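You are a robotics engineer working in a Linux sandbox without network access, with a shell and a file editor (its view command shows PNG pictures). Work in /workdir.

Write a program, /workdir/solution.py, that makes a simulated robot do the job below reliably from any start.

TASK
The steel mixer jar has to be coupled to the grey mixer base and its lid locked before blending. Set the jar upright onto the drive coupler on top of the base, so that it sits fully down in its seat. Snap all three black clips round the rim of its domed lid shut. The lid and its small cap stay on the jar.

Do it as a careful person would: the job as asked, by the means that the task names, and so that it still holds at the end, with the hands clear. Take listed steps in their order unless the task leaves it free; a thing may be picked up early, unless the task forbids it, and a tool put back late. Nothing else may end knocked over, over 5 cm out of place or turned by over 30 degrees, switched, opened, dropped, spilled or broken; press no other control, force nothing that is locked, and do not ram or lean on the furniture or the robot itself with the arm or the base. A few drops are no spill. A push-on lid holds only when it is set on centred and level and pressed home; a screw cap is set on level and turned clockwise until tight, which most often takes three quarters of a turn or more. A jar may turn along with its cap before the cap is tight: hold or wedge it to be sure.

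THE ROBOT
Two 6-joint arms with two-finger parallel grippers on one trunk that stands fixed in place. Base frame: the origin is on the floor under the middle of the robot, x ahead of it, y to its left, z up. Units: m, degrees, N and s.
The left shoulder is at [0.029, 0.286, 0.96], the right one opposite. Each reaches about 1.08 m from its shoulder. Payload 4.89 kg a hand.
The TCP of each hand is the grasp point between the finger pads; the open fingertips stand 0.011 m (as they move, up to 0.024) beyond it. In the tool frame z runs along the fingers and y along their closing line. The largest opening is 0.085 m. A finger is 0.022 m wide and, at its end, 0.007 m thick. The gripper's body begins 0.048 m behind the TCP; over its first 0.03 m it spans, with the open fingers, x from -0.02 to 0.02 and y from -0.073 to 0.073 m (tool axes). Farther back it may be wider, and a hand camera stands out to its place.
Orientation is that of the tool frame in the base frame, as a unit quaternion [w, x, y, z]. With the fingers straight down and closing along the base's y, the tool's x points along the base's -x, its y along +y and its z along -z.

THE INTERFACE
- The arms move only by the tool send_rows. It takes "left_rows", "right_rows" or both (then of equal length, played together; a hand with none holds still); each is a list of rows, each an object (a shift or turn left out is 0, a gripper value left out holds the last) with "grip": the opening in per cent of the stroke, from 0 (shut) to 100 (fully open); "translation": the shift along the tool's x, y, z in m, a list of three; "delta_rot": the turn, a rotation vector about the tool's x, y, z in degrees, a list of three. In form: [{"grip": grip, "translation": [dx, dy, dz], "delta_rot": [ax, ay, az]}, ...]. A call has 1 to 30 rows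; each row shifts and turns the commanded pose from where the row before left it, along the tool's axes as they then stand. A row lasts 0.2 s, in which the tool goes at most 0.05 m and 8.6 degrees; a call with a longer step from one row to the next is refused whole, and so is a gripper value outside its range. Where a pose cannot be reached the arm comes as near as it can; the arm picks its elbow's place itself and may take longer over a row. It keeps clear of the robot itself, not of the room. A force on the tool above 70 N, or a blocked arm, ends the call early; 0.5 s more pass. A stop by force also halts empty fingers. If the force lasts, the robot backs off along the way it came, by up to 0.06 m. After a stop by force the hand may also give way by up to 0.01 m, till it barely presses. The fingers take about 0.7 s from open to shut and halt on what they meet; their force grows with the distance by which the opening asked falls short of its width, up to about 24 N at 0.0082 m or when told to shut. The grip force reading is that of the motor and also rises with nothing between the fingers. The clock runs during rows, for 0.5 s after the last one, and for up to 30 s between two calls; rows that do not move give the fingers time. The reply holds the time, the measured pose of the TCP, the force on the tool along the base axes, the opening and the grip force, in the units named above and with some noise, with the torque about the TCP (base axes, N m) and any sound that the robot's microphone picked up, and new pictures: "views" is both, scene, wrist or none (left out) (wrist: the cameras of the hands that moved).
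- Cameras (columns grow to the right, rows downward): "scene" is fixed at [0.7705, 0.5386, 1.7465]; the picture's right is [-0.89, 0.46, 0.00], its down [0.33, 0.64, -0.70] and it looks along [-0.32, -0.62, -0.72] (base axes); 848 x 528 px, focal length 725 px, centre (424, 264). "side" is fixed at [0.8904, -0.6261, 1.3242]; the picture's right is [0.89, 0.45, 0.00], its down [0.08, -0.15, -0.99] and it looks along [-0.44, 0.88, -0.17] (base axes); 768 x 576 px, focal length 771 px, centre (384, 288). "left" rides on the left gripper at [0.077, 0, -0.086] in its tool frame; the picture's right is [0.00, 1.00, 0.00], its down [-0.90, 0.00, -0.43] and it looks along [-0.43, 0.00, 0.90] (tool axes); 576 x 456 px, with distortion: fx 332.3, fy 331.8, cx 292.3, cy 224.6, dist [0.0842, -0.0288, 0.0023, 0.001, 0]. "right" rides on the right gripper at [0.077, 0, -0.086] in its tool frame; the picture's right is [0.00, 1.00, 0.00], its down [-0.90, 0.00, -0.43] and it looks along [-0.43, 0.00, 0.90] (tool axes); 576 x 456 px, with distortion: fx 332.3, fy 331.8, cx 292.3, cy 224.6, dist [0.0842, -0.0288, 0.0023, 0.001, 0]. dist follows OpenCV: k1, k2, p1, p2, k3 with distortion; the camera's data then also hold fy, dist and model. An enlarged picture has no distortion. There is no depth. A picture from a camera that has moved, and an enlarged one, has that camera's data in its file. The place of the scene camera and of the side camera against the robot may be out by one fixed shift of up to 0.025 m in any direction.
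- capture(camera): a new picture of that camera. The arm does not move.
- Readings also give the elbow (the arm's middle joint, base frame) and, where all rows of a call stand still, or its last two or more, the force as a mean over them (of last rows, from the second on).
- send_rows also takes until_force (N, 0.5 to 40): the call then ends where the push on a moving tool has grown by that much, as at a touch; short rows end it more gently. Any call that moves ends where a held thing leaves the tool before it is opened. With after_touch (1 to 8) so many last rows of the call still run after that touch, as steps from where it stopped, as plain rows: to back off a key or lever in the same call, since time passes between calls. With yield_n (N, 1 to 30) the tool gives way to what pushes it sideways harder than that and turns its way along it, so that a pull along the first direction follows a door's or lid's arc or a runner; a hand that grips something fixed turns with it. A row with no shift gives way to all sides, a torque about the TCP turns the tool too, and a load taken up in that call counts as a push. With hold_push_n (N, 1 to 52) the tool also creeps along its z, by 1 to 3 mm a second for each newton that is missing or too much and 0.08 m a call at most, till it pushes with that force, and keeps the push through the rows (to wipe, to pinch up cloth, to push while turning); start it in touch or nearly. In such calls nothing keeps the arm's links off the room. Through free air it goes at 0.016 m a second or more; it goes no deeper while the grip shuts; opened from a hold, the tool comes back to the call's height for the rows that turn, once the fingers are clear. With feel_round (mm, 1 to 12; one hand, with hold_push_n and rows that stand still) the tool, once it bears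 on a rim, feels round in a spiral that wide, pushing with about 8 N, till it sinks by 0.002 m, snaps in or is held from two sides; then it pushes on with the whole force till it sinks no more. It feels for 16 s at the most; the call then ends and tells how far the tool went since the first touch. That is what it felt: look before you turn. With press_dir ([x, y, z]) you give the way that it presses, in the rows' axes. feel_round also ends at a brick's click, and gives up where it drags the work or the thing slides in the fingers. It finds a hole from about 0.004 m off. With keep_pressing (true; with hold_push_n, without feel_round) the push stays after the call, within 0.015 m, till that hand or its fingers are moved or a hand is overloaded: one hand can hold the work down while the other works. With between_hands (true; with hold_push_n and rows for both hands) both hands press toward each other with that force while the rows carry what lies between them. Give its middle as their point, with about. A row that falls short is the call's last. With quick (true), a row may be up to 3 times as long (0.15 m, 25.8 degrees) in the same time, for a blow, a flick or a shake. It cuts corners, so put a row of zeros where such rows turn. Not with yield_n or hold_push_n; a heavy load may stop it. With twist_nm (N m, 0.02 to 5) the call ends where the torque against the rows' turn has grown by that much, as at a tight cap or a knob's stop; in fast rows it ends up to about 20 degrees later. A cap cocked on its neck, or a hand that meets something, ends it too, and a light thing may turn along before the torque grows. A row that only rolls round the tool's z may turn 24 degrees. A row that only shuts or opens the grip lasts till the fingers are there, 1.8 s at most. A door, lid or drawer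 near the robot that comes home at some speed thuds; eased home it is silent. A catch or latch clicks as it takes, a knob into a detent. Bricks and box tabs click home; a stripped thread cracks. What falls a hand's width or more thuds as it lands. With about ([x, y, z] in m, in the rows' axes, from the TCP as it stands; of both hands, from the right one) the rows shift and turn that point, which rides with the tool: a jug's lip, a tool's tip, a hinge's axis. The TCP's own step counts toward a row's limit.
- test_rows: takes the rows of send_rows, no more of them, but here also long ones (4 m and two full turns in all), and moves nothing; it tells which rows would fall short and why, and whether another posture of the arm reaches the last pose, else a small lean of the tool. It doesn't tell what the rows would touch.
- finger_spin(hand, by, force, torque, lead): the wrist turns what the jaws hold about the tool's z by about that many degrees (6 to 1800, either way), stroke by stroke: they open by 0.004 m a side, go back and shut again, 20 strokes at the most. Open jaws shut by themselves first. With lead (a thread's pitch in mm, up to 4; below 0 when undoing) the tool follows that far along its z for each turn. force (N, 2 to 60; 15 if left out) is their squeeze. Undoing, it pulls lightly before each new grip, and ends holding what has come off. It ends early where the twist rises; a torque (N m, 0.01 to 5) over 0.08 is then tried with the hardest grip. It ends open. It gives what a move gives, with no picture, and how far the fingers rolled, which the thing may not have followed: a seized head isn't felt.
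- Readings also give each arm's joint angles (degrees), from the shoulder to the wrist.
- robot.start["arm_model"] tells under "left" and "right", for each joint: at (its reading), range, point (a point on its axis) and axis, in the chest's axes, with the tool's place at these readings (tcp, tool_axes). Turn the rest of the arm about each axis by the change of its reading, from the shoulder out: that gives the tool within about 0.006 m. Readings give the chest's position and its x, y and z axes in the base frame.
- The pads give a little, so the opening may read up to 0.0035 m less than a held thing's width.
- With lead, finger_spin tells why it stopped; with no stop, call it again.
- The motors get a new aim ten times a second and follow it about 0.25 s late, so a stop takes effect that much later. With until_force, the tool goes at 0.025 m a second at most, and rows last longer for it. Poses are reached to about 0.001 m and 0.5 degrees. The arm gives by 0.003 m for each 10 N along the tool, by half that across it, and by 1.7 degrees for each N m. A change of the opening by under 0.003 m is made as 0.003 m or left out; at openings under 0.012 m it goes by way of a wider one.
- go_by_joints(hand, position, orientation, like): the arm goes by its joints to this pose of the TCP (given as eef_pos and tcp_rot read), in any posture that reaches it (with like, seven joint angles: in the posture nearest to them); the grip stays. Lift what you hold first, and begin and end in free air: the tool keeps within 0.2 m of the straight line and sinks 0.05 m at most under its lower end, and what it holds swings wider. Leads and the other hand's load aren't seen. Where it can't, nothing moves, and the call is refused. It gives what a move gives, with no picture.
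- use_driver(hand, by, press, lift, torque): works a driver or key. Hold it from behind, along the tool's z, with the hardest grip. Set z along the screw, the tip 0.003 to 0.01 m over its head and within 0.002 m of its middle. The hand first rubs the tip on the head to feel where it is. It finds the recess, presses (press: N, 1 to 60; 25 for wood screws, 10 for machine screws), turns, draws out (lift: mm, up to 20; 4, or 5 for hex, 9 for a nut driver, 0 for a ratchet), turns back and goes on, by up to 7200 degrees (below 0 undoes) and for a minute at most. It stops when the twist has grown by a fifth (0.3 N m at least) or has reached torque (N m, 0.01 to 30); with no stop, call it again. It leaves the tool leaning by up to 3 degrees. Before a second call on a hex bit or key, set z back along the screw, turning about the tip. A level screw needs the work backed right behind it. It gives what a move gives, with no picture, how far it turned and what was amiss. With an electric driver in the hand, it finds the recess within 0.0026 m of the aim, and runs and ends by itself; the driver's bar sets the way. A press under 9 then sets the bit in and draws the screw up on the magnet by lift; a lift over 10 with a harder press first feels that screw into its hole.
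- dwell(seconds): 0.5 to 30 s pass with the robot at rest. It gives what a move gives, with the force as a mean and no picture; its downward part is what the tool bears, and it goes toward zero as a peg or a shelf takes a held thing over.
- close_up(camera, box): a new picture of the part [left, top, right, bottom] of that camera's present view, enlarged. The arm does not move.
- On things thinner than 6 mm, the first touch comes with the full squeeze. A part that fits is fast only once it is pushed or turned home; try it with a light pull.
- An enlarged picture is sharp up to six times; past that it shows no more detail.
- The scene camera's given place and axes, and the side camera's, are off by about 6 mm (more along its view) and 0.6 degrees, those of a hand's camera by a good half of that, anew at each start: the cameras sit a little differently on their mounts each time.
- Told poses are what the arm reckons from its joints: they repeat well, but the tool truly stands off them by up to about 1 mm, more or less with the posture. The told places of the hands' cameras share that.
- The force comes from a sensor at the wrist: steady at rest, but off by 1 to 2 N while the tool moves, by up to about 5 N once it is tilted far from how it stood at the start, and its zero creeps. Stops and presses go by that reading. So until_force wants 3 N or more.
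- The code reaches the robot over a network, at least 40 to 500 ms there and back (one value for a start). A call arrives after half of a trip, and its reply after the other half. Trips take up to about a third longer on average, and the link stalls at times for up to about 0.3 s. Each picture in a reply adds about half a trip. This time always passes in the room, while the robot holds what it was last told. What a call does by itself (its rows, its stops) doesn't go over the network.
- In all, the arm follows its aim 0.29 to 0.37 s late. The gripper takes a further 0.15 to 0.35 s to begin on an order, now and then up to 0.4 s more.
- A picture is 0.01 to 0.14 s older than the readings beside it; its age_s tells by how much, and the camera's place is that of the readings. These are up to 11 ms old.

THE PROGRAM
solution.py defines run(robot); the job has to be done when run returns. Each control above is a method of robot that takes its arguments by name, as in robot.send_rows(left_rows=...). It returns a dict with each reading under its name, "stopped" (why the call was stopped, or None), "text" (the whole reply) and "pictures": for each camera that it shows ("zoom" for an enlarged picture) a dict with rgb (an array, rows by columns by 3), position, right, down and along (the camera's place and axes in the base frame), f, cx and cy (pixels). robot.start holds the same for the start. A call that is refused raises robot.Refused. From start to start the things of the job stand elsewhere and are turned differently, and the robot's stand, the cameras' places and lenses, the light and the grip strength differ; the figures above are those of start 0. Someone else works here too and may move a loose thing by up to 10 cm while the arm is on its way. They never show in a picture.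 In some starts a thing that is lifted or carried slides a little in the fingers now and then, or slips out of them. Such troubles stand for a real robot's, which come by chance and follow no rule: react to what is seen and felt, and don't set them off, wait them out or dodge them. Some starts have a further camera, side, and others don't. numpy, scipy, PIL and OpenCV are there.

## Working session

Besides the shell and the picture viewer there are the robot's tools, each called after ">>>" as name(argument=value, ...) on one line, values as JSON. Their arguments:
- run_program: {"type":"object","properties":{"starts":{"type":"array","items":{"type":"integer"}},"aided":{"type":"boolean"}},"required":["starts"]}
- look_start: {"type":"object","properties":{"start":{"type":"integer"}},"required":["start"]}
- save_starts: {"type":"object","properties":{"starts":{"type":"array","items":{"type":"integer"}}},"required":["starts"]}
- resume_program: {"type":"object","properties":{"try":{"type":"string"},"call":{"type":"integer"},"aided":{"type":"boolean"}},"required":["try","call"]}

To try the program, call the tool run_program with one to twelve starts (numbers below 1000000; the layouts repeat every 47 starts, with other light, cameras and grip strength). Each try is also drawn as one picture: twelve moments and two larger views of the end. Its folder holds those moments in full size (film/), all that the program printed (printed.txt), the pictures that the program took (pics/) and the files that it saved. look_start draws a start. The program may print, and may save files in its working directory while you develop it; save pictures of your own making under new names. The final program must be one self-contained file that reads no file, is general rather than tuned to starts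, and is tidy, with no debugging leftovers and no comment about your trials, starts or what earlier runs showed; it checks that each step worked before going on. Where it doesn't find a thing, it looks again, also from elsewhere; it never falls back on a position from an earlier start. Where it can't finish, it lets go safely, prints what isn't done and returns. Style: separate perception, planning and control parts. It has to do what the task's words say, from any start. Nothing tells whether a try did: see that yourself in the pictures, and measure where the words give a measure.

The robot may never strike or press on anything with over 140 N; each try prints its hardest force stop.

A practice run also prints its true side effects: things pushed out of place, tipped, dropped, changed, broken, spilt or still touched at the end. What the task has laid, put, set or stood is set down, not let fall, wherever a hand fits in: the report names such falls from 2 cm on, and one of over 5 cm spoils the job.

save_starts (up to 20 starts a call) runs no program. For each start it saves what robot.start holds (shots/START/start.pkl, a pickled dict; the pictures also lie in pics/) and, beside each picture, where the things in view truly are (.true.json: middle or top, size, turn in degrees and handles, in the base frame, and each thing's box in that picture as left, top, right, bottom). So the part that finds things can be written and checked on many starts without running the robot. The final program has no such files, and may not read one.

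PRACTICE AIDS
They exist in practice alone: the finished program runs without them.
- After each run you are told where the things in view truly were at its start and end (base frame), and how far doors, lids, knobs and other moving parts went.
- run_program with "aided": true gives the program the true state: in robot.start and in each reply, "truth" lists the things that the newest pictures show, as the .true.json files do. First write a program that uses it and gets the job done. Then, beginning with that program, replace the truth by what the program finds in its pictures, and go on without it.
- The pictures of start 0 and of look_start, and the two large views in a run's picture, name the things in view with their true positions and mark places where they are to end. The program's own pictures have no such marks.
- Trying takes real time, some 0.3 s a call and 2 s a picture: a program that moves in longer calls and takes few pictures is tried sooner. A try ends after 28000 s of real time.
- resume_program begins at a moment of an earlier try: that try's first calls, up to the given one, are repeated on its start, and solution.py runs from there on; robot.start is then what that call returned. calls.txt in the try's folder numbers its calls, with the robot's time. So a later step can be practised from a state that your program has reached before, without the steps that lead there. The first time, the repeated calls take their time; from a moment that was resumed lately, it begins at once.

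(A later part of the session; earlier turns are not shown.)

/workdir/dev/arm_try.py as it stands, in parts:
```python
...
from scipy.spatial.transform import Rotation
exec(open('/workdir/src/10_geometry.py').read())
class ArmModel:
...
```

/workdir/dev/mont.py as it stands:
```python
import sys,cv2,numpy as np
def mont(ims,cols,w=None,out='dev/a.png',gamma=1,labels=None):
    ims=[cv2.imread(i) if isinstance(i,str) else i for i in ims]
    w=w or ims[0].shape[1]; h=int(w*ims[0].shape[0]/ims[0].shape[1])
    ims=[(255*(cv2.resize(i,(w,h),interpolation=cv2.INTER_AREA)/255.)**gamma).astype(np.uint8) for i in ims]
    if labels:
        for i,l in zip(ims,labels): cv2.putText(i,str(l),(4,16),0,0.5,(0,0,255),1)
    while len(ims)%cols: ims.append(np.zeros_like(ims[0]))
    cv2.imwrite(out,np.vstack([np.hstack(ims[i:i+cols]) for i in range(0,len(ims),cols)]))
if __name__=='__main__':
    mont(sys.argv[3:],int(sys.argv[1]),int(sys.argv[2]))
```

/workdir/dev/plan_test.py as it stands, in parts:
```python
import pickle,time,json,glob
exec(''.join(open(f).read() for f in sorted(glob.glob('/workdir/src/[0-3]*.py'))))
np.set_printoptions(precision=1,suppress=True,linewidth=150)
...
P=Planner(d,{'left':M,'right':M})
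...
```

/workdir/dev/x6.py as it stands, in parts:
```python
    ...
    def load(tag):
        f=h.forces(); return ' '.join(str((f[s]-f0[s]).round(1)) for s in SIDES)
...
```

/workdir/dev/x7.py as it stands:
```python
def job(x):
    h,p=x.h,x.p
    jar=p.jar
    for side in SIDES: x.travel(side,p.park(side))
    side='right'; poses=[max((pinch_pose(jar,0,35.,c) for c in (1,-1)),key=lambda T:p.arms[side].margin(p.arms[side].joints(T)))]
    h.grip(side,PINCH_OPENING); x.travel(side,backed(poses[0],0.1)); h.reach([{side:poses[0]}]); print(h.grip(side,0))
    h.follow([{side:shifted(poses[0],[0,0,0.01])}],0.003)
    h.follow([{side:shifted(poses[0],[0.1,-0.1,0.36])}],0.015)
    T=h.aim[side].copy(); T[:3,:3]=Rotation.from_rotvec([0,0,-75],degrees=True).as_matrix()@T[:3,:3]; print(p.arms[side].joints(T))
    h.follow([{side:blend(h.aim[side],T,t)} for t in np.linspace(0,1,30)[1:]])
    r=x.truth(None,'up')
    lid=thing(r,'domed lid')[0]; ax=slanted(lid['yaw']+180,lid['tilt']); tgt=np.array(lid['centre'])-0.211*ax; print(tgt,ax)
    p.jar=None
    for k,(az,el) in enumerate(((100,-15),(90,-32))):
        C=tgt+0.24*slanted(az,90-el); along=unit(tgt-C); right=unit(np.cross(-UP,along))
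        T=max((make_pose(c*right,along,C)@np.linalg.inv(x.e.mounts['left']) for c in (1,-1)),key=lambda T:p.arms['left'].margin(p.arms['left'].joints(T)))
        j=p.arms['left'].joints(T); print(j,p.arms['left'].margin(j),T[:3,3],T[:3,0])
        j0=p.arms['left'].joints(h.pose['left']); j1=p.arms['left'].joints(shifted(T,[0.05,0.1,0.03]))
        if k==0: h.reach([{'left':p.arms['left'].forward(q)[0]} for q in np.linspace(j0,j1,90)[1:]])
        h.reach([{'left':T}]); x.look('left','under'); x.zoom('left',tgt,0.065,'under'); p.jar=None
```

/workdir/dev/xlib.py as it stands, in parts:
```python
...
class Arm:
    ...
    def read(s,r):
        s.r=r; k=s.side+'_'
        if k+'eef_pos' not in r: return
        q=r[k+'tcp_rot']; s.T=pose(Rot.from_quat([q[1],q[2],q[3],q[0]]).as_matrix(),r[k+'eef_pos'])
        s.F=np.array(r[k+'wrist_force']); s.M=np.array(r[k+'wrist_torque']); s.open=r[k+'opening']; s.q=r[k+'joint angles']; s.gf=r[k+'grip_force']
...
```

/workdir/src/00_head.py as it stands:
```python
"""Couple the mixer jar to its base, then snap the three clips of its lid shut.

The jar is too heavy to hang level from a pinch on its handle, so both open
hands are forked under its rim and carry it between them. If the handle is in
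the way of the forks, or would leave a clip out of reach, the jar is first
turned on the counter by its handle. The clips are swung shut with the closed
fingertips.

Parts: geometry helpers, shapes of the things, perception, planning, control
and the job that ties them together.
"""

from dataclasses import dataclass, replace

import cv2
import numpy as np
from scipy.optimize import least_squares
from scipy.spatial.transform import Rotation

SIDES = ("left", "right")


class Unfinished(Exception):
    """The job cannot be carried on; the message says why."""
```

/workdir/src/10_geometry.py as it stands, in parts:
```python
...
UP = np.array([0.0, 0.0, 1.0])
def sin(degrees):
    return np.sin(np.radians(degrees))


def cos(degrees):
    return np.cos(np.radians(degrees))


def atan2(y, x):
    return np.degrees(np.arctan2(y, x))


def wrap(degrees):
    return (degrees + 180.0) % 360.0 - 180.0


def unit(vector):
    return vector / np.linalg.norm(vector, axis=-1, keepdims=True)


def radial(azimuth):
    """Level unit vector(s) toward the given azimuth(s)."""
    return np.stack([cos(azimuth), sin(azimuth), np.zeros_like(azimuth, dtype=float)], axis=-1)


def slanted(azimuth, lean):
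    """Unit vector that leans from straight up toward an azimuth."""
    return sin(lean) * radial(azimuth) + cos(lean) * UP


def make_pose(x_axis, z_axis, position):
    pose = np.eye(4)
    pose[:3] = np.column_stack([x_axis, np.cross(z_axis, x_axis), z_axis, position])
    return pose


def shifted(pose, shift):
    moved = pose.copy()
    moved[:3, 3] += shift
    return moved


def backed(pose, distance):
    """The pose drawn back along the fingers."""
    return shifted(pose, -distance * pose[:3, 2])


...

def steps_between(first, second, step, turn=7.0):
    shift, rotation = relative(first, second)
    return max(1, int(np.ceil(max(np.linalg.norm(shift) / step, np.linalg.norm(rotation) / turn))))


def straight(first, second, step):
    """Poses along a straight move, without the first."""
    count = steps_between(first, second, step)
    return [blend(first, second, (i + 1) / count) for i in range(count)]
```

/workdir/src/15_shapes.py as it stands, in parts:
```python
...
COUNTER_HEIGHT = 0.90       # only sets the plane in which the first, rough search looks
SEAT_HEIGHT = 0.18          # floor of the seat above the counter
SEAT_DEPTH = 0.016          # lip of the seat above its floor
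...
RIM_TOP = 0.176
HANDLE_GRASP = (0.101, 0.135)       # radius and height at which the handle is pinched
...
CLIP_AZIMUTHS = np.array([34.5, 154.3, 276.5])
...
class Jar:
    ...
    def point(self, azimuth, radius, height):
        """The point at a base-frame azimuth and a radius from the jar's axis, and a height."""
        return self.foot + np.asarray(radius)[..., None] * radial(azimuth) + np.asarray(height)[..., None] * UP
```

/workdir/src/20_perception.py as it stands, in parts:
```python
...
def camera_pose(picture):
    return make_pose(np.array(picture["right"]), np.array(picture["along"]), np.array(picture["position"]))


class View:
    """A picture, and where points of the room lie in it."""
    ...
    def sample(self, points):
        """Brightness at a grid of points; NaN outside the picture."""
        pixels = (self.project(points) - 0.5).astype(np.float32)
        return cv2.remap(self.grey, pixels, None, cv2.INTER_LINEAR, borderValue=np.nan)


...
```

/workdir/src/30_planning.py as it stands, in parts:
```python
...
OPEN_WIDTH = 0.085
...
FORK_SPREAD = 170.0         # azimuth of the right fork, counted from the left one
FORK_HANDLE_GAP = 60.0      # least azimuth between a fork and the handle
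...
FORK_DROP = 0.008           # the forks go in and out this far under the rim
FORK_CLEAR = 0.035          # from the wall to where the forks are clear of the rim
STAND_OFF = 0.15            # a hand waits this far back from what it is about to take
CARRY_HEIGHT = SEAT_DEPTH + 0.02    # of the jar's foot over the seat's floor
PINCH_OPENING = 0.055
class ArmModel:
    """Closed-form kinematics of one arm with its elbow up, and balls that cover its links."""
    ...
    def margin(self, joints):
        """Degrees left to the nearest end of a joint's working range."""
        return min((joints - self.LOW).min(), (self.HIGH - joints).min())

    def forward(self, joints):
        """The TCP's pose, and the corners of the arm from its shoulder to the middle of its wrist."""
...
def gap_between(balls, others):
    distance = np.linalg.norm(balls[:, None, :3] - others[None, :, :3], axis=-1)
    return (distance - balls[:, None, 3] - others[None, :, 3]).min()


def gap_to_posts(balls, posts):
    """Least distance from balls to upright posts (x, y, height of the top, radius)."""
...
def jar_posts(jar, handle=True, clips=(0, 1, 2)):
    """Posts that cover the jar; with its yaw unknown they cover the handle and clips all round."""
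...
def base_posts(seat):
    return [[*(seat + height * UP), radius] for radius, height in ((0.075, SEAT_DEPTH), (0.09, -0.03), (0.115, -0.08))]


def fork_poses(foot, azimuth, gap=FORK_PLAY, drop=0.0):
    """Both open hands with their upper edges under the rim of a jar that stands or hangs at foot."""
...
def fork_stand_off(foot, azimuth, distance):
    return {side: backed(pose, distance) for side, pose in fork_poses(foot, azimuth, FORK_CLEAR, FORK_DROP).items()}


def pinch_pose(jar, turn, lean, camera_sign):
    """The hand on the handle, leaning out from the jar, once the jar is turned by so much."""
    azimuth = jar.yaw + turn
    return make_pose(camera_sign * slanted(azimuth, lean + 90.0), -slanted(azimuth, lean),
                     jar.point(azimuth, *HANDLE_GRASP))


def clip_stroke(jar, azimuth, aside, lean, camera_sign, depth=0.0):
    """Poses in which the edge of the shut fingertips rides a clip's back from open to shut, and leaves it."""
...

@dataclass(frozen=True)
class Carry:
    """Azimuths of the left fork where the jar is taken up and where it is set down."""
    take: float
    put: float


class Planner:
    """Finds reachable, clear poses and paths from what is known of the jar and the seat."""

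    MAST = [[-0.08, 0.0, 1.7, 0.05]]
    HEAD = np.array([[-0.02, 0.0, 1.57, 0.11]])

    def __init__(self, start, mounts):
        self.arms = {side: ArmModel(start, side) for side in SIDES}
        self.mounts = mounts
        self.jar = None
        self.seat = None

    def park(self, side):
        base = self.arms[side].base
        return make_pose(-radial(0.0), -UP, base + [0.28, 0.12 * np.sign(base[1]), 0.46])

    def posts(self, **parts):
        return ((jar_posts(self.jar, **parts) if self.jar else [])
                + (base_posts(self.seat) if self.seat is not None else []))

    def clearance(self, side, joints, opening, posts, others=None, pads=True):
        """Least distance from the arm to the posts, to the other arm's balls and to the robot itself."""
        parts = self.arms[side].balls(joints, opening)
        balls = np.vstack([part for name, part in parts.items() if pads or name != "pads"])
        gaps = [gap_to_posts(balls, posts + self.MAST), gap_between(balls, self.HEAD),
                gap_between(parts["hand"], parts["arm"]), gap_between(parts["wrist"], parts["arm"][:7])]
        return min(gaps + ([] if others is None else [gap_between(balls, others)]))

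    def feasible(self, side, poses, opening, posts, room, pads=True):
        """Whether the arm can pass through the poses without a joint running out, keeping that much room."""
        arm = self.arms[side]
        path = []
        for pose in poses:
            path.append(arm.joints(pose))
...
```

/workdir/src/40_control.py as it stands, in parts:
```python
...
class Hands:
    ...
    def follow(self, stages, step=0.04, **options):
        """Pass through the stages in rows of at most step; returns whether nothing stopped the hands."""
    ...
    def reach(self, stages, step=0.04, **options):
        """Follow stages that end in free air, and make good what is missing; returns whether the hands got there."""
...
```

View /workdir/dev/a.png

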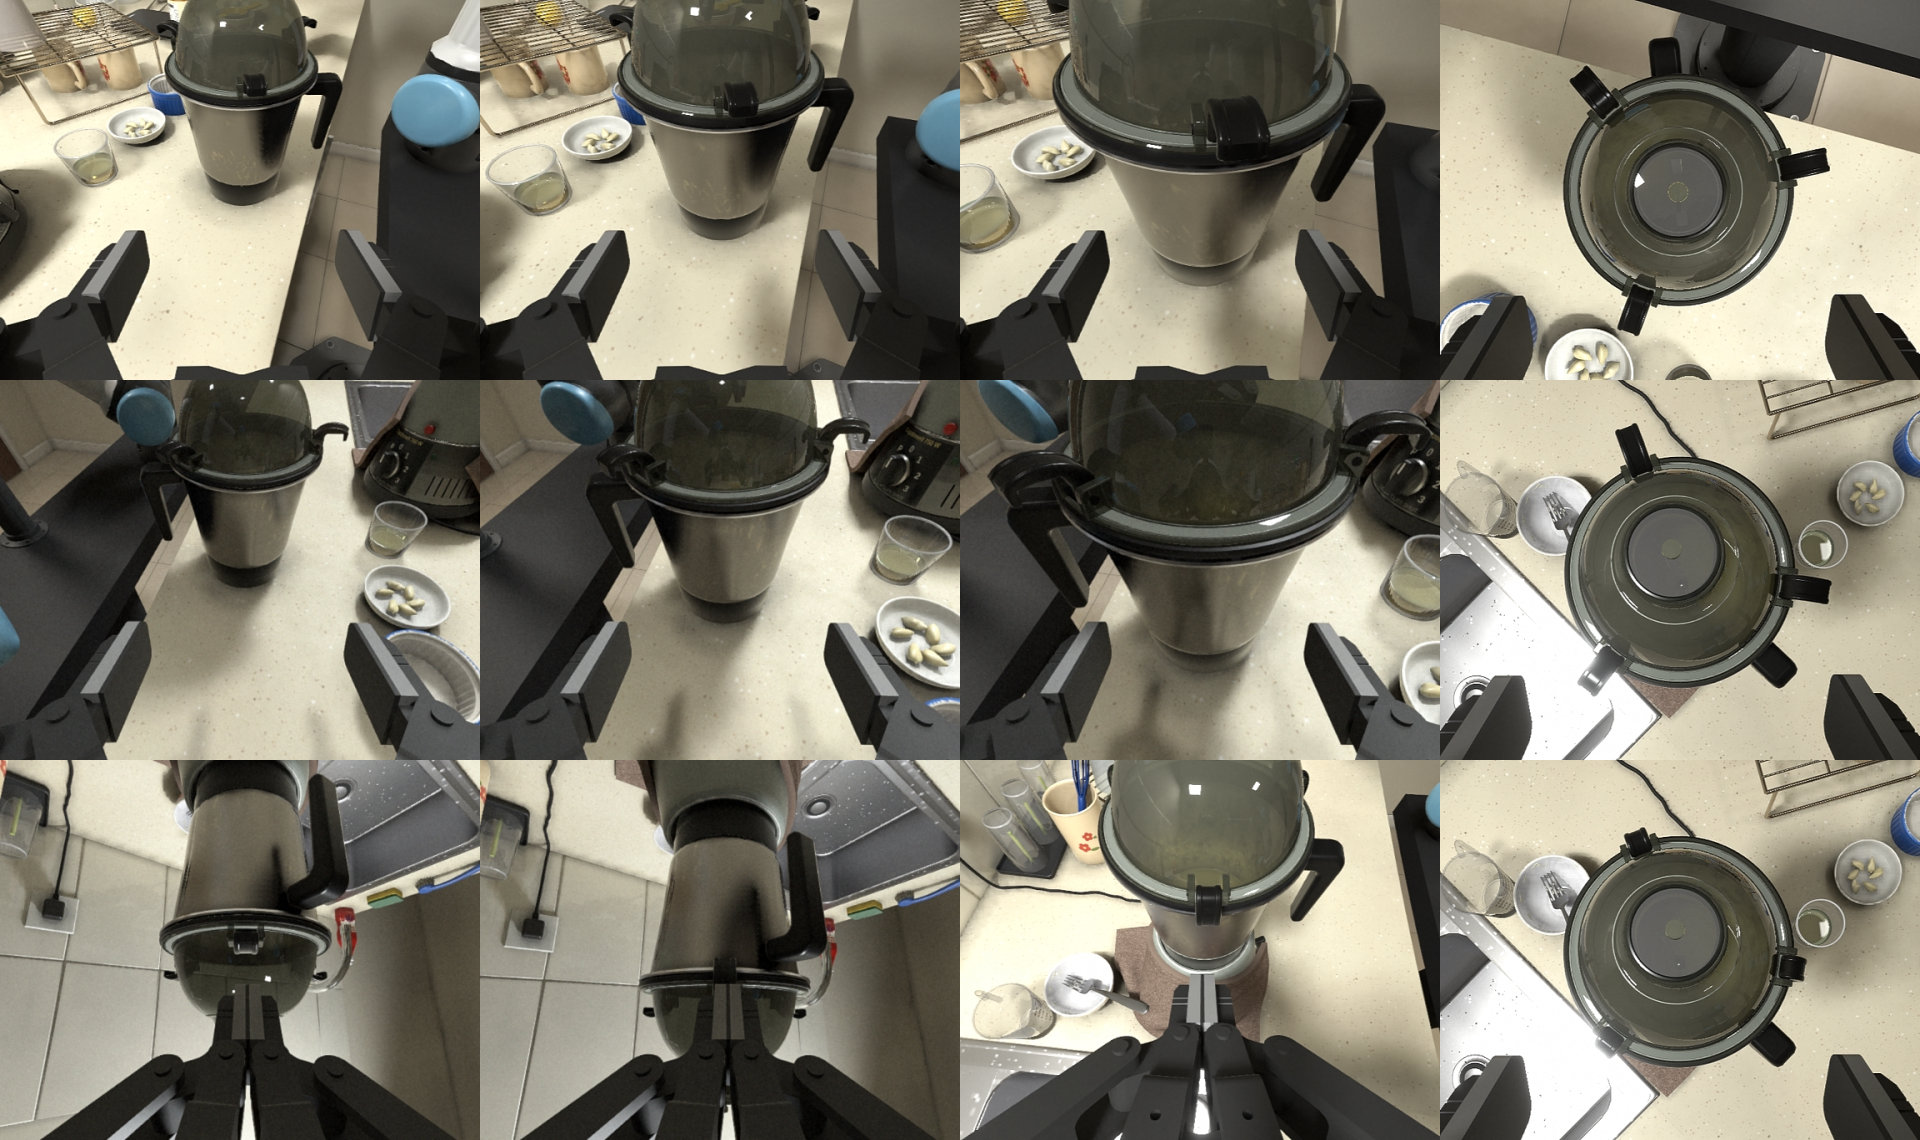

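```bash
cd /workdir && python3 - <<'E'
s=open('src/30_planning.py').read()
head=s[:s.index('@dataclass(frozen=True)\nclass Carry')]
head=head.replace("""STAND_OFF = 0.15            # a hand waits this far back from what it is about to take
""","""STAND_OFF = 0.15            # a hand waits this far back from a jar on the counter
STAND_OFF_ON_BASE = 0.01    # the arms do not reach much farther round the base
""")
head=head.replace('''def pinch_pose(jar, turn, lean, camera_sign):
    """The hand on the handle, leaning out from the jar, once the jar is turned by so much."""
    azimuth = jar.yaw + turn
    return make_pose(camera_sign * slanted(azimuth, lean + 90.0), -slanted(azimuth, lean),
                     jar.point(azimuth, *HANDLE_GRASP))
''','''def fork_way(first, second, azimuths):
    """Stages in which the forks move the jar's foot along a line and turn it from one azimuth to another."""
    count = int(max(np.linalg.norm(second - first) / 0.02, abs(azimuths[1] - azimuths[0]) / 2.0)) + 1
    return [fork_poses(first + share * (second - first), azimuths[0] + share * (azimuths[1] - azimuths[0]))
            for share in np.linspace(0.0, 1.0, count + 1)[1:]]


def pinch_pose(jar, lean, camera_sign):
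    """The hand on the handle, leaning out from the jar."""
    return make_pose(camera_sign * slanted(jar.yaw, lean + 90.0), -slanted(jar.yaw, lean),
                     jar.point(jar.yaw, *HANDLE_GRASP))
''')
tail='''@dataclass(frozen=True)
class Carry:
    """Azimuths of the left fork where the jar is taken up and where it is set down."""
    take: float
    put: float
    stand_off: float


@dataclass(frozen=True)
class Swing:
    """The arm and poses that turn the standing jar by its handle, and where that leaves the jar."""
    side: str
    poses: list
    result: Jar


class SeatSearch:
    """Belief about the shift that lets the hanging jar's foot slip into the seat."""

    def __init__(self):
        axis = np.linspace(-0.012, 0.012, 49)
        self.shifts = np.stack(np.meshgrid(axis, axis, [0.0]), axis=-1)[:, :, 0]
        self.belief = np.exp(-0.5 * (np.linalg.norm(self.shifts, axis=-1) / 0.003) ** 2)

    def best(self):
        return self.shifts.reshape(-1, 3)[np.argmax(self.belief)]

    def missed(self, shift, contact):
        """At this shift the foot stood on the lip, which bore it on the side that contact points to."""
        away = self.shifts - shift
        distance = np.linalg.norm(away, axis=-1)
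        toward_contact = away @ unit(contact) / np.maximum(distance, 1e-6)
        self.belief *= (1.02 - np.exp(-(distance / 0.002) ** 2)) * np.exp(-1.5 * toward_contact)
        self.belief = cv2.GaussianBlur(self.belief / self.belief.max(), (0, 0), 1.0)


class Planner:
    """Finds reachable, clear poses and paths from what is known of the jar and the seat."""

    MAST = [[-0.08, 0.0, 1.7, 0.05]]
    HEAD = np.array([[-0.02, 0.0, 1.57, 0.11]])

    def __init__(self, start, mounts):
        self.arms = {side: ArmModel(start, side) for side in SIDES}
        self.mounts = mounts
        self.parked = {side: self.covering(side, self.park(side), OPEN_WIDTH) for side in SIDES}
        self.jar = None
        self.seat = None
        self.workable = None

    def set_seat(self, seat):
        """Take in the seat's place, and work out the jar's yaws (every 5 degrees) that leave all clips in reach."""
        self.seat = seat
        seated = Jar(seat, 0.0)
        posts = jar_posts(seated, handle=False, clips=())
        reached = np.array([self.press(seated, azimuth, posts) is not None for azimuth in np.arange(0.0, 360.0, 5.0)])
        reached = reached & np.roll(reached, 1) & np.roll(reached, -1)
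        self.workable = np.all([np.roll(reached, -round(clip / 5.0)) for clip in CLIP_AZIMUTHS], axis=0)

    def park(self, side):
        base = self.arms[side].base
        return make_pose(-radial(0.0), -UP, base + [0.28, 0.12 * np.sign(base[1]), 0.46])

    def covering(self, side, pose, opening):
        arm = self.arms[side]
        return np.vstack(list(arm.balls(arm.joints(pose), opening).values()))

    def posts(self):
        return (jar_posts(self.jar) if self.jar else []) + (base_posts(self.seat) if self.seat is not None else [])

    def gaps(self, side, joints, opening, posts, others, pads=True):
        """Least distances from the arm to the posts, to the rest of the robot and from its hand to its own links."""
        parts = self.arms[side].balls(joints, opening)
        balls = np.vstack([part for name, part in parts.items() if pads or name != "pads"])
        return np.array([gap_to_posts(balls, posts) if posts else 1.0,
                         min(gap_to_posts(balls, self.MAST), gap_between(balls, np.vstack([self.HEAD, others]))),
                         min(gap_between(parts["hand"], parts["arm"]), gap_between(parts["wrist"], parts["arm"][:7]))])

    def feasible(self, side, poses, opening, posts, room, pads=True):
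        """Whether the arm can pass through the poses, the other one parked, with so much room to the posts."""
        arm = self.arms[side]
        path = []
        for pose in poses:
            path.append(arm.joints(pose))
            if arm.margin(path[-1]) < 0 or len(path) > 1 and abs(path[-1][5] - path[-2][5]) > 180:
                return False
        return all(np.all(self.gaps(side, joints, opening, posts, self.parked[OTHER[side]], pads) > (room, 0.04, 0.015))
                   for joints in path)

    def transit(self, side, poses, openings, goal):
        """Poses of a free move to the goal, even in the joints, by way of other places where need be."""
        arm, posts = self.arms[side], self.posts()
        others = self.covering(OTHER[side], poses[OTHER[side]], openings[OTHER[side]])
        first, last, park = arm.joints(poses[side]), arm.joints(goal), arm.joints(self.park(side))
        floor = min(COUNTER_HEIGHT + 0.35, poses[side][2, 3], goal[2, 3]) - 0.01

        def gaps(joints):
            return self.gaps(side, joints, openings[side], posts, others)

        def ways_out(pose, joints):
            options = [arm.joints(shifted(backed(pose, back), rise * UP))
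                       for back, rise in ((0.0, 0.12), (0.05, 0.05), (0.05, 0.18), (0.15, 0.1))]
            options += [joints + share * np.append(park[:5] - joints[:5], 0.0) for share in (0.3, 0.6, 1.0)]
            return [[]] + [[option] for option in options if arm.margin(option) > 0]

        def sampled(corners):
            legs = [np.linspace(a, b, int(np.abs(b - a).max() / 2.0) + 2)[1:] for a, b in zip(corners, corners[1:])]
            return np.vstack(legs)

        routes = [[first, *out, *back, last] for out in ways_out(poses[side], first) for back in ways_out(goal, last)]
        routes.sort(key=lambda route: np.linalg.norm(np.diff(route, axis=0), axis=1).sum())
        at_ends = np.minimum(gaps(first), gaps(last)) - 0.005
        for wanted in ((0.1, 0.04, 0.02), (0.03, 0.025, 0.01)):
            least = np.minimum(wanted, at_ends)
            for path in map(sampled, routes):
                if all(arm.forward(joints)[0][2, 3] > floor and np.all(gaps(joints) > least)
                       for joints in (*path[::8], *path)):
                    return thinned([poses[side], *(arm.forward(joints)[0] for joints in path[:-1]), goal])
        return None

    def viewpoint(self, side, target, distance, tilt=0.0, aside=0.0, roll=0.0):
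        """A hand pose whose camera looks down on the target, tilted from the arm's own direction plus aside.

        The view is bent toward the arm as far as reach demands, and the wrist is turned as near to roll as it goes.
        """
        arm, posts = self.arms[side], self.posts()
        toward = arm.base - target
        home = atan2(toward[1], toward[0])
        for share in np.linspace(0.0, 1.0, 9):
            away = unit((1 - share) * slanted(home + aside, tilt) + share * slanted(home, 50.0))
            options = []
            for spin in np.arange(0.0, 360.0, 15.0):
                right = unit(np.cross(radial(spin), away))
                along = -cos(5.0) * away + sin(5.0) * np.cross(-away, right)
                pose = make_pose(right, along, target + distance * away) @ np.linalg.inv(self.mounts[side])
                joints = arm.joints(pose)
                if arm.margin(joints) > 3 and abs(joints[4] - 90) < 60:
                    options.append((abs(joints[5] - roll), spin, pose))
            for _, _, pose in sorted(options):
                if self.feasible(side, [pose], OPEN_WIDTH, posts, 0.03):
                    return pose
        return None

    def press(self, jar, azimuth, posts, depth=0.0):
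        """The arm and stroke for the clip at this azimuth, as nearly head-on as an arm can reach."""
        options = [(abs(aside) + abs(lean - 50.0), aside, lean)
                   for aside in np.arange(-75.0, 76.0, 15.0) for lean in (40.0, 50.0, 60.0, 70.0)]
        for _, aside, lean in sorted(options):
            found = []
            for side, arm in self.arms.items():
                for camera_sign in (-1, 1):
                    stroke = clip_stroke(jar, azimuth, aside, lean, camera_sign, depth)
                    corners = [stroke[i] for i in (0, 1, 5, -3, -1)]
                    if self.feasible(side, corners, 0.0, posts, 0.006, pads=False):
                        found.append((min(arm.margin(arm.joints(pose)) for pose in corners), side, camera_sign, stroke))
            if found:
                _, side, _, stroke = max(found)
                return side, stroke
        return None

    def press_clip(self, jar, clip, depth=0.0):
        others = [index for index in range(len(CLIP_AZIMUTHS)) if index != clip]
        return self.press(jar, jar.yaw + CLIP_AZIMUTHS[clip], jar_posts(jar, clips=others), depth)

    def fork_azimuths(self, foot, rise, stand_off=None):
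        """Azimuths at which both forks can lift a jar at foot and, given a stand-off, get in and out."""
        posts, found = base_posts(self.seat), []
        for azimuth in np.arange(55.0, 131.0, 2.5):
            stages = [fork_stand_off(foot, azimuth, share * stand_off) for share in (1.0, 0.65, 0.3) if stand_off]
            stages += [fork_poses(foot, azimuth, 0.0, FORK_DROP), fork_poses(foot + rise * UP, azimuth)]
            if all(self.feasible(side, [stage[side] for stage in stages], OPEN_WIDTH, posts, 0.015) for side in SIDES):
                found.append(azimuth)
        return np.array(found)

    def carries(self, foot):
        """For a jar at foot, a function that gives the best carry at a yaw, or None where the handle is amiss."""
        stand_off = STAND_OFF if foot[2] < self.seat[2] - SEAT_HEIGHT / 2 else STAND_OFF_ON_BASE
        takes = self.fork_azimuths(foot, self.seat[2] + CARRY_HEIGHT - foot[2], stand_off)
        puts = self.fork_azimuths(self.seat, CARRY_HEIGHT, STAND_OFF_ON_BASE)
        pairs = [(take, put) for take in takes for put in puts if abs(take - put) <= 25.0]
        pairs.sort(key=lambda pair: abs(pair[0] - pair[1]) + abs(pair[0] - takes.mean()) + 2 * abs(pair[1] - puts.mean()))

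        def best(yaw):
            for take, put in pairs:
                handle = yaw - take
                if (min(abs(wrap(handle)), abs(wrap(handle - FORK_SPREAD))) >= FORK_HANDLE_GAP
                        and self.workable[round((put + handle) / 5.0) % len(self.workable)]):
                    return Carry(take, put, stand_off)
            return None

        return best

    def swing(self, jar):
        """The least turn by the handle, if need be with a pull clear of the base, after which a carry can follow."""
        clear = unit(np.append(self.seat[:2] - [0.3, 0.1] - jar.foot[:2], 0.0))
        for pull in (0.0, 0.04, 0.08):
            carry_at = self.carries(jar.foot + pull * clear)
            for spare in (15.0, 8.0):
                turns = [turn for turn in sorted(np.arange(-180.0, 180.0, 5.0), key=abs)
                         if all(carry_at(jar.yaw + turn + error) for error in (-spare, 0.0, spare))]
                either_way = [next(group) for group in ((t for t in turns if t < 0), (t for t in turns if t >= 0))
                              ] if False else [turn for turn in turns if turn - 5.0 * np.sign(turn) not in turns or not turn]
                for share in (1.0, 0.6, 0.3):
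                    for turn in either_way:
                        swing = self.pinch(jar, share * turn, share * pull * clear)
                        if swing:
                            return swing
        return None

    def pinch(self, jar, turn, shift):
        """The swing by so much, if one grasp on the handle can make it."""
        count = int(max(abs(turn) / 3.0, np.linalg.norm(shift) / 0.005)) + 2
        stations = [Jar(jar.foot + share * shift, jar.yaw + share * turn) for share in np.linspace(0.0, 1.0, count)]
        for lean in (25.0, 35.0, 15.0, 50.0):
            found = []
            for side, arm in self.arms.items():
                for camera_sign in (1, -1):
                    poses = [pinch_pose(station, lean, camera_sign) for station in stations]
                    path = [backed(poses[0], STAND_OFF), *poses[::3], poses[-1], backed(poses[-1], STAND_OFF)]
                    if (self.feasible(side, path, PINCH_OPENING, base_posts(self.seat), 0.015)
                            and self.feasible(side, poses[:1], PINCH_OPENING, jar_posts(jar, handle=False), 0.002, False)):
                        found.append((min(arm.margin(arm.joints(pose)) for pose in path), side, camera_sign, poses))
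            if found:
                _, side, _, poses = max(found)
                return Swing(side, poses, stations[-1])
        return None

    def twist_range(self, put):
        """The two azimuths, either side of put, between which the forks can turn the jar in its seat."""
        azimuths = self.fork_azimuths(self.seat, SEAT_DEPTH)
        near = azimuths[np.abs(azimuths - put) <= 12.5]
        return near.min(), near.max()
'''
tail=tail.replace("""                either_way = [next(group) for group in ((t for t in turns if t < 0), (t for t in turns if t >= 0))
                              ] if False else [turn for turn in turns if turn - 5.0 * np.sign(turn) not in turns or not turn]
""","""                nearest = [turn for turn in turns if not turn or turn - 5.0 * np.sign(turn) not in turns]
""").replace("for turn in either_way","for turn in nearest")
open('src/30_planning.py','w').write(head+tail)
s=open('src/00_head.py').read()
s=s.replace('SIDES = ("left", "right")\n','SIDES = ("left", "right")\nOTHER = {"left": "right", "right": "left"}\n')
open('src/00_head.py','w').write(s)
s=open('src/10_geometry.py').read()
s=s[:s.index('def straight(')]+'''def thinned(poses, step=0.035):
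    """The fewest of a path's close poses that stay a row apart, without the first."""
    kept = poses[:1]
    for pose, following in zip(poses[1:], poses[2:]):
        if steps_between(kept[-1], following, step) > 1:
            kept.append(pose)
    return kept[1:] + poses[-1:]
'''
s=s.replace("def steps_between(first, second, step, turn=7.0)","def steps_between(first, second, step, turn=8.0)")
open('src/10_geometry.py','w').write(s)
E
cat > dev/plan_mc.py <<'E'
import sys
from plan_test import *
rng=np.random.default_rng(int(sys.argv[1])); N=int(sys.argv[2])
def sim(seat,jar):
    pose={s:P.park(s) for s in SIDES}; op={s:OPEN_WIDTH for s in SIDES}; log=[]; rows=0
    def go(side,goal,tag):
        nonlocal rows
        if goal is None: raise Unfinished('no goal '+tag)
        path=P.transit(side,pose,op,goal)
        if path is None: raise Unfinished('no path '+tag)
        pose[side]=goal; rows+=len(path)
    def bring(side,goal,tag):
        go(OTHER[side],P.park(OTHER[side]),'park before '+tag); go(side,goal,tag)
    P.jar=jar
    for k in range(5):
        bring('left',P.viewpoint('left',P.jar.foot+RIM_TOP*UP,0.3),'view')
        c=P.carries(P.jar.foot)(P.jar.yaw)
        if c: break
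        sw=P.swing(P.jar)
        if sw is None: raise Unfinished('no swing')
        log.append('%s%d/%d'%(sw.side[0],sw.result.yaw-P.jar.yaw,1000*np.linalg.norm(sw.result.foot-P.jar.foot)))
        op[sw.side]=PINCH_OPENING; bring(sw.side,backed(sw.poses[0],STAND_OFF),'pinch'); pose[sw.side]=backed(sw.poses[-1],STAND_OFF); P.jar=sw.result; op[sw.side]=OPEN_WIDTH
    else: raise Unfinished('loop '+str(log))
    st=fork_stand_off(P.jar.foot,c.take,c.stand_off)
    for s in SIDES: go(s,st[s],'fork'+s)
    high=seat+CARRY_HEIGHT*UP
    way=fork_way(np.append(P.jar.foot[:2],high[2]),high,(c.take,c.put))
    m=min(P.arms[s].margin(P.arms[s].joints(w[s])) for w in way for s in SIDES)
    if m<0: log.append('margin%d'%m)
    pose.update(fork_stand_off(seat,c.put,STAND_OFF_ON_BASE)); P.jar=Jar(seat,P.jar.yaw+c.put-c.take+rng.uniform(-5,5))
    bring('left',P.viewpoint('left',seat+RIM_TOP*UP,0.3),'seated view')
    for i in range(3):
        pr=P.press_clip(P.jar,i)
        if pr is None: raise Unfinished('no press')
        op[pr[0]]=0; bring(pr[0],pr[1][0],'press'); pose[pr[0]]=pr[1][-1]
    bring('left',P.viewpoint('left',seat+RIM_TOP*UP,0.3),'last view'); go('left',P.park('left'),'end')
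    return log,c.take,c.put,rows
for seat in ([0.8,0.2,1.08],[0.8,0.1,1.08],[0.7,0.1,1.08],[0.7,0.2,1.08]):
    P.jar=None; P.set_seat(np.array(seat)); print(seat,P.twist_range(95),P.fork_azimuths(P.seat,SEAT_DEPTH)[[0,-1]])
    for n in range(N):
        xy=np.array([seat[0]-rng.uniform(0.245,0.345),rng.uniform(-0.25,0.2)])
        if rng.random()<0.5: xy+=rng.uniform(0.04,0.1)*radial(rng.uniform(0,360))[:2]
        if xy[0]<seat[0]-0.37 or np.linalg.norm(xy-seat[:2])<0.19: continue
        jar=Jar(np.array([*xy,0.9]),rng.uniform(-180,180)); t=time.time()
        try: r=sim(P.seat,jar)
        except Unfinished as e: r='FAIL %s'%e
        print('  ',(xy*100).round(1),round(jar.yaw),str(r).replace('np.float64',''),round(time.time()-t,1),flush=True)
E
cd dev && (timeout 550 python3 plan_mc.py 1 10 > mc1.txt & timeout 550 python3 plan_mc.py 2 10 > mc2.txt; wait); cat mc1.txt mc2.txt
```

```text
[0.8, 0.2, 1.08] (np.float64(87.5), np.float64(105.0)) [ 87.5 105. ]
   [46.7 26.7] -28 (['l25/0'], (90.0), (97.5), 294) 1.5
   [43.1 -2.3] -61 (['r65/0'], (95.0), (95.0), 375) 1.5
   [54.3  1.6] -86 (['r-110/0'], (102.5), (95.0), 398) 1.6
   [52.7 -3.2] 166 ([], (105.0), (95.0), 311) 1.0
   [54.3  3.1] 41 ([], (102.5), (97.5), 303) 1.0
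   [52.3 -4.6] 127 (['r25/0'], (90.0), (95.0), 414) 1.8
   [52.9 12.8] 4 ([], (95.0), (95.0), 273) 1.1
   [54.  11.9] 103 (['l40/0'], (82.5), (95.0), 338) 1.6
   [ 53.4 -23.4] 136 ([], (75.0), (95.0), 297) 1.0
[0.8, 0.1, 1.08] (np.float64(85.0), np.float64(107.5)) [ 85.  107.5]
   [ 52.8 -24.7] 79 (['r-40/0'], (100.0), (97.5), 404) 2.0
   [ 52.7 -15.3] 110 (['l35/0'], (82.5), (95.0), 337) 1.7
   [54.  -3.3] -28 (['r-155/0'], (105.0), (95.0), 386) 1.8
   [55.3  5.3] 118 (['l20/0'], (77.5), (95.0), 330) 1.7
   [ 48.9 -14. ] -104 (['r-80/0'], (105.0), (95.0), 386) 1.7
   [52.3 17.9] 69 (['l-20/0'], (110.0), (97.5), 356) 1.6
   [ 56.7 -20.7] 48 ([], (110.0), (97.5), 323) 1.1
   [47.4 -9.6] -109 (['r-75/0'], (105.0), (95.0), 388) 1.7
   [ 53.5 -19. ] 71 (['r-30/0'], (102.5), (97.5), 418) 2.1
[0.7, 0.1, 1.08] (np.float64(82.5), np.float64(107.5)) [ 70. 120.]
   [41.7 -6.1] -16 ([], (90.0), (95.0), 244) 1.0
   [ 42.1 -10.4] 28 ([], (95.0), (95.0), 287) 1.0
   [37.8 10.6] 35 ([], (95.0), (95.0), 273) 1.0
   [40.2  4.3] -132 (['r-40/0'], (102.5), (95.0), 373) 1.7
   [ 37.6 -11.7] 9 ([], (95.0), (95.0), 252) 1.0
   [42.3 -0.5] 84 (['l-55/0'], (95.0), (95.0), 323) 1.5
   [ 41.6 -14.6] -40 (['r20/0'], (87.5), (95.0), 345) 1.7
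   [39.2  6.2] -69 (['r50/0'], (87.5), (95.0), 350) 1.6
   [ 36.1 -15.9] 93 (['l-60/0'], (95.0), (95.0), 343) 1.6
[0.7, 0.2, 1.08] (np.float64(82.5), np.float64(107.5)) [ 72.5 117.5]
   [46.1 -7.1] -2 ([], (97.5), (97.5), 249) 1.0
   [47.   5.7] -174 ([], (105.0), (95.0), 291) 1.0
   [ 35.5 -13.2] 38 ([], (100.0), (97.5), 281) 0.9
   [39.2 -8.7] -170 ([], (107.5), (95.0), 284) 1.0
   [36.8 -5.6] -40 (['r25/0'], (90.0), (100.0), 349) 1.5
   [39.4 13.8] 37 ([], (97.5), (97.5), 285) 1.0
   [37.8 -1.2] -168 ([], (100.0), (85.0), 293) 0.9
   [44.2  8.7] 4 ([], (90.0), (95.0), 261) 0.9
   [40.3 -8.8] -111 (['r-65/0'], (102.5), (95.0), 378) 1.6
[0.8, 0.2, 1.08] (np.float64(87.5), np.float64(105.0)) [ 87.5 105. ]
   [ 52.9 -11.6] -147 FAIL no path pinch 0.7
   [48.8 12.1] 57 ([], (117.5), (97.5), 311) 1.0
   [54.  -5.5] -28 (['r-165/0'], (105.0), (95.0), 412) 1.6
   [50.4 15.1] -65 (['l-130/0'], (102.5), (95.0), 344) 1.9
   [52.2 10.6] 138 ([], (77.5), (95.0), 324) 1.0
   [46.9 -5.3] 41 ([], (102.5), (97.5), 313) 1.0
   [52.  13.1] -144 (['r-50/0'], (105.0), (95.0), 422) 1.7
   [48.5 -4.5] 121 (['r35/0'], (95.0), (95.0), 391) 1.7
[0.8, 0.1, 1.08] (np.float64(85.0), np.float64(107.5)) [ 85.  107.5]
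   [45.8  1.6] -33 (['r25/0'], (90.0), (97.5), 396) 1.6
   [ 53.8 -16.8] -139 (['r-45/0'], (105.0), (95.0), 397) 1.7
   [50.5 17.2] 27 ([], (97.5), (97.5), 310) 1.1
   [ 55.1 -11.7] 102 (['l50/0'], (90.0), (95.0), 339) 1.6
   [ 52.5 -24.6] -140 (['r-45/0'], (102.5), (95.0), 392) 1.7
   [53.1  3.3] -21 ([], (77.5), (97.5), 272) 1.0
   [ 49.4 -12.2] 166 ([], (97.5), (97.5), 294) 1.0
[0.7, 0.1, 1.08] (np.float64(82.5), np.float64(107.5)) [ 70. 120.]
   [43.4  0.3] -157 ([], (105.0), (82.5), 269) 1.0
   [40.9  5.1] 132 (['l30/0'], (95.0), (95.0), 307) 1.5
   [45.  18.9] -149 (['l-20/0'], (105.0), (95.0), 295) 1.6
   [ 43.3 -15.5] 17 ([], (95.0), (95.0), 255) 0.9
   [41.4 18.9] 168 ([], (95.0), (95.0), 275) 0.9
   [36.7  0.2] -111 (['l-60/0'], (97.5), (90.0), 316) 1.5
   [ 38.1 -28.6] -106 (['r85/0'], (85.0), (95.0), 361) 1.8
   [50.   8.4] -92 (['r-79/0'], (102.5), (95.0), 380) 1.8
   [36.1  2.8] 46 (['l-25/0'], (95.0), (95.0), 305) 1.5
[0.7, 0.2, 1.08] (np.float64(82.5), np.float64(107.5)) [ 72.5 117.5]
   [35.9  7. ] 170 ([], (95.0), (95.0), 283) 0.9
   [50.5 -8.3] -125 (['r-49/0'], (105.0), (95.0), 361) 1.6
   [38.7 -2.8] 85 (['l-65/0'], (95.0), (95.0), 321) 1.5
   [ 53.1 -18.3] -175 ([], (105.0), (95.0), 272) 1.0
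   [38.9 24.1] -153 (['l-20/0'], (105.0), (95.0), 296) 1.5
   [50.5  2.1] -92 (['r75/0'], (87.5), (97.5), 348) 1.6
   [ 43.5 -21.3] 41 ([], (102.5), (97.5), 286) 1.0
   [35.8 -9.5] 84 (['l-55/0'], (97.5), (97.5), 316) 1.5
   [45.4 15.2] -119 (['r-54/0'], (105.0), (95.0), 380) 1.7
   [41.2  1.9] 167 ([], (95.0), (95.0), 288) 0.9
```

```bash
cd /workdir/dev && cat > t1.py <<'E'
from plan_test import *
P.set_seat(np.array([0.8,0.2,1.08])); P.jar=Jar(np.array([0.529,-0.116,0.9]),-147.)
sw=P.swing(P.jar); print(sw.side,sw.result.yaw)
g=backed(sw.poses[0],STAND_OFF); a=P.arms[sw.side]; j0=a.joints(P.park(sw.side)); j1=a.joints(g); print(j0,j1,g[:3,3]*100)
for t in np.linspace(0,1,11):
    j=j0+t*(j1-j0); print(t.round(1),P.gaps(sw.side,j,PINCH_OPENING,P.posts(),P.parked[OTHER[sw.side]])*1000,a.forward(j)[0][:3,3]*100)
E
python3 t1.py; cat > t2.py <<'E'
import pickle,glob,sys
exec(''.join(open(f).read() for f in sorted(glob.glob('/workdir/src/[0-3]*.py'))))
import matplotlib; matplotlib.use('Agg')
E
python3 -c "import matplotlib" 2>&1; cat > t2.py <<'E'
import pickle,glob,sys
exec(''.join(open(f).read() for f in sorted(glob.glob('/workdir/src/[0-3]*.py'))))
from mont import mont
rec=pickle.load(open('/workdir/runs/008_start1/rec.pkl','rb'))
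ims=[]
def polar(v,c,r0,r1,res=0.0001):
    az=np.arange(0,360,0.5); r=np.arange(r0,r1,res)
    im=v.sample(c+r[:,None,None]*radial(az)[None]); im=np.nan_to_num(im); im=cv2.cvtColor((255*(im/255)**0.7).astype(np.uint8),cv2.COLOR_GRAY2BGR)
    for k in np.arange(np.ceil(r0*200),r1*200): y=int(round((k/200-r0)/res)); im[y,::6]=(0,0,255); cv2.putText(im,'%d'%(k*5),(0,y),0,0.4,(0,255,255),1)
    return im
for r in rec:
    v=View(r['picture'],camera_pose(r['picture']))
    if r['tag'].startswith('seat:'): ims.append(np.vstack([polar(v,r['seat'],0.018,0.028),polar(v,r['seat']+0.016*UP,0.05,0.066)]))
    if r['tag'].split(':')[0] in('jar','seated','fork150','fork0'):
        l=[t for t in r['truth'] if t['name']=='domed lid'][0]; c=np.array(l['centre'])+(0.175-0.211)*UP
        ims.append(polar(v,c,0.062,0.088))
mont(ims,2,720,out='a.png')
E
python3 t2.py
```

```text
left -197.0
[-49.3 -12.6  55.5  42.9  90.  -49.3] [ 59.5  32.2  47.   78.1 115.   92.8] [ 39.1 -20.6 117.1]
0.0 [412.  173.6  65.2] [ 34.  54. 142.]
0.1 [414.7 180.5  65.8] [ 39.   52.4 140.8]
0.2 [419.4 188.   66.4] [ 44.2  49.2 139.4]
0.3 [383.5 193.5  67. ] [ 49.2  44.3 137.6]
0.4 [316.4 195.1  67.6] [ 53.4  37.6 135.5]
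0.5 [258.8 191.9  68.2] [ 56.3  29.3 133.1]
0.6 [224.5 183.8  68.8] [ 57.5  19.8 130.4]
0.7 [164.1 171.5  68.3] [ 56.5   9.5 127.5]
0.8 [ 59.  156.5  66.8] [ 53.2  -1.  124.2]
0.9 [  8.4 134.8  65.4] [ 47.4 -11.3 120.8]
1.0 [82.9 57.7 64. ] [ 39.1 -20.6 117.1]
Traceback (most recent call last):
  File "<string>", line 1, in <module>
    import matplotlib
ModuleNotFoundError: No module named 'matplotlib'
```

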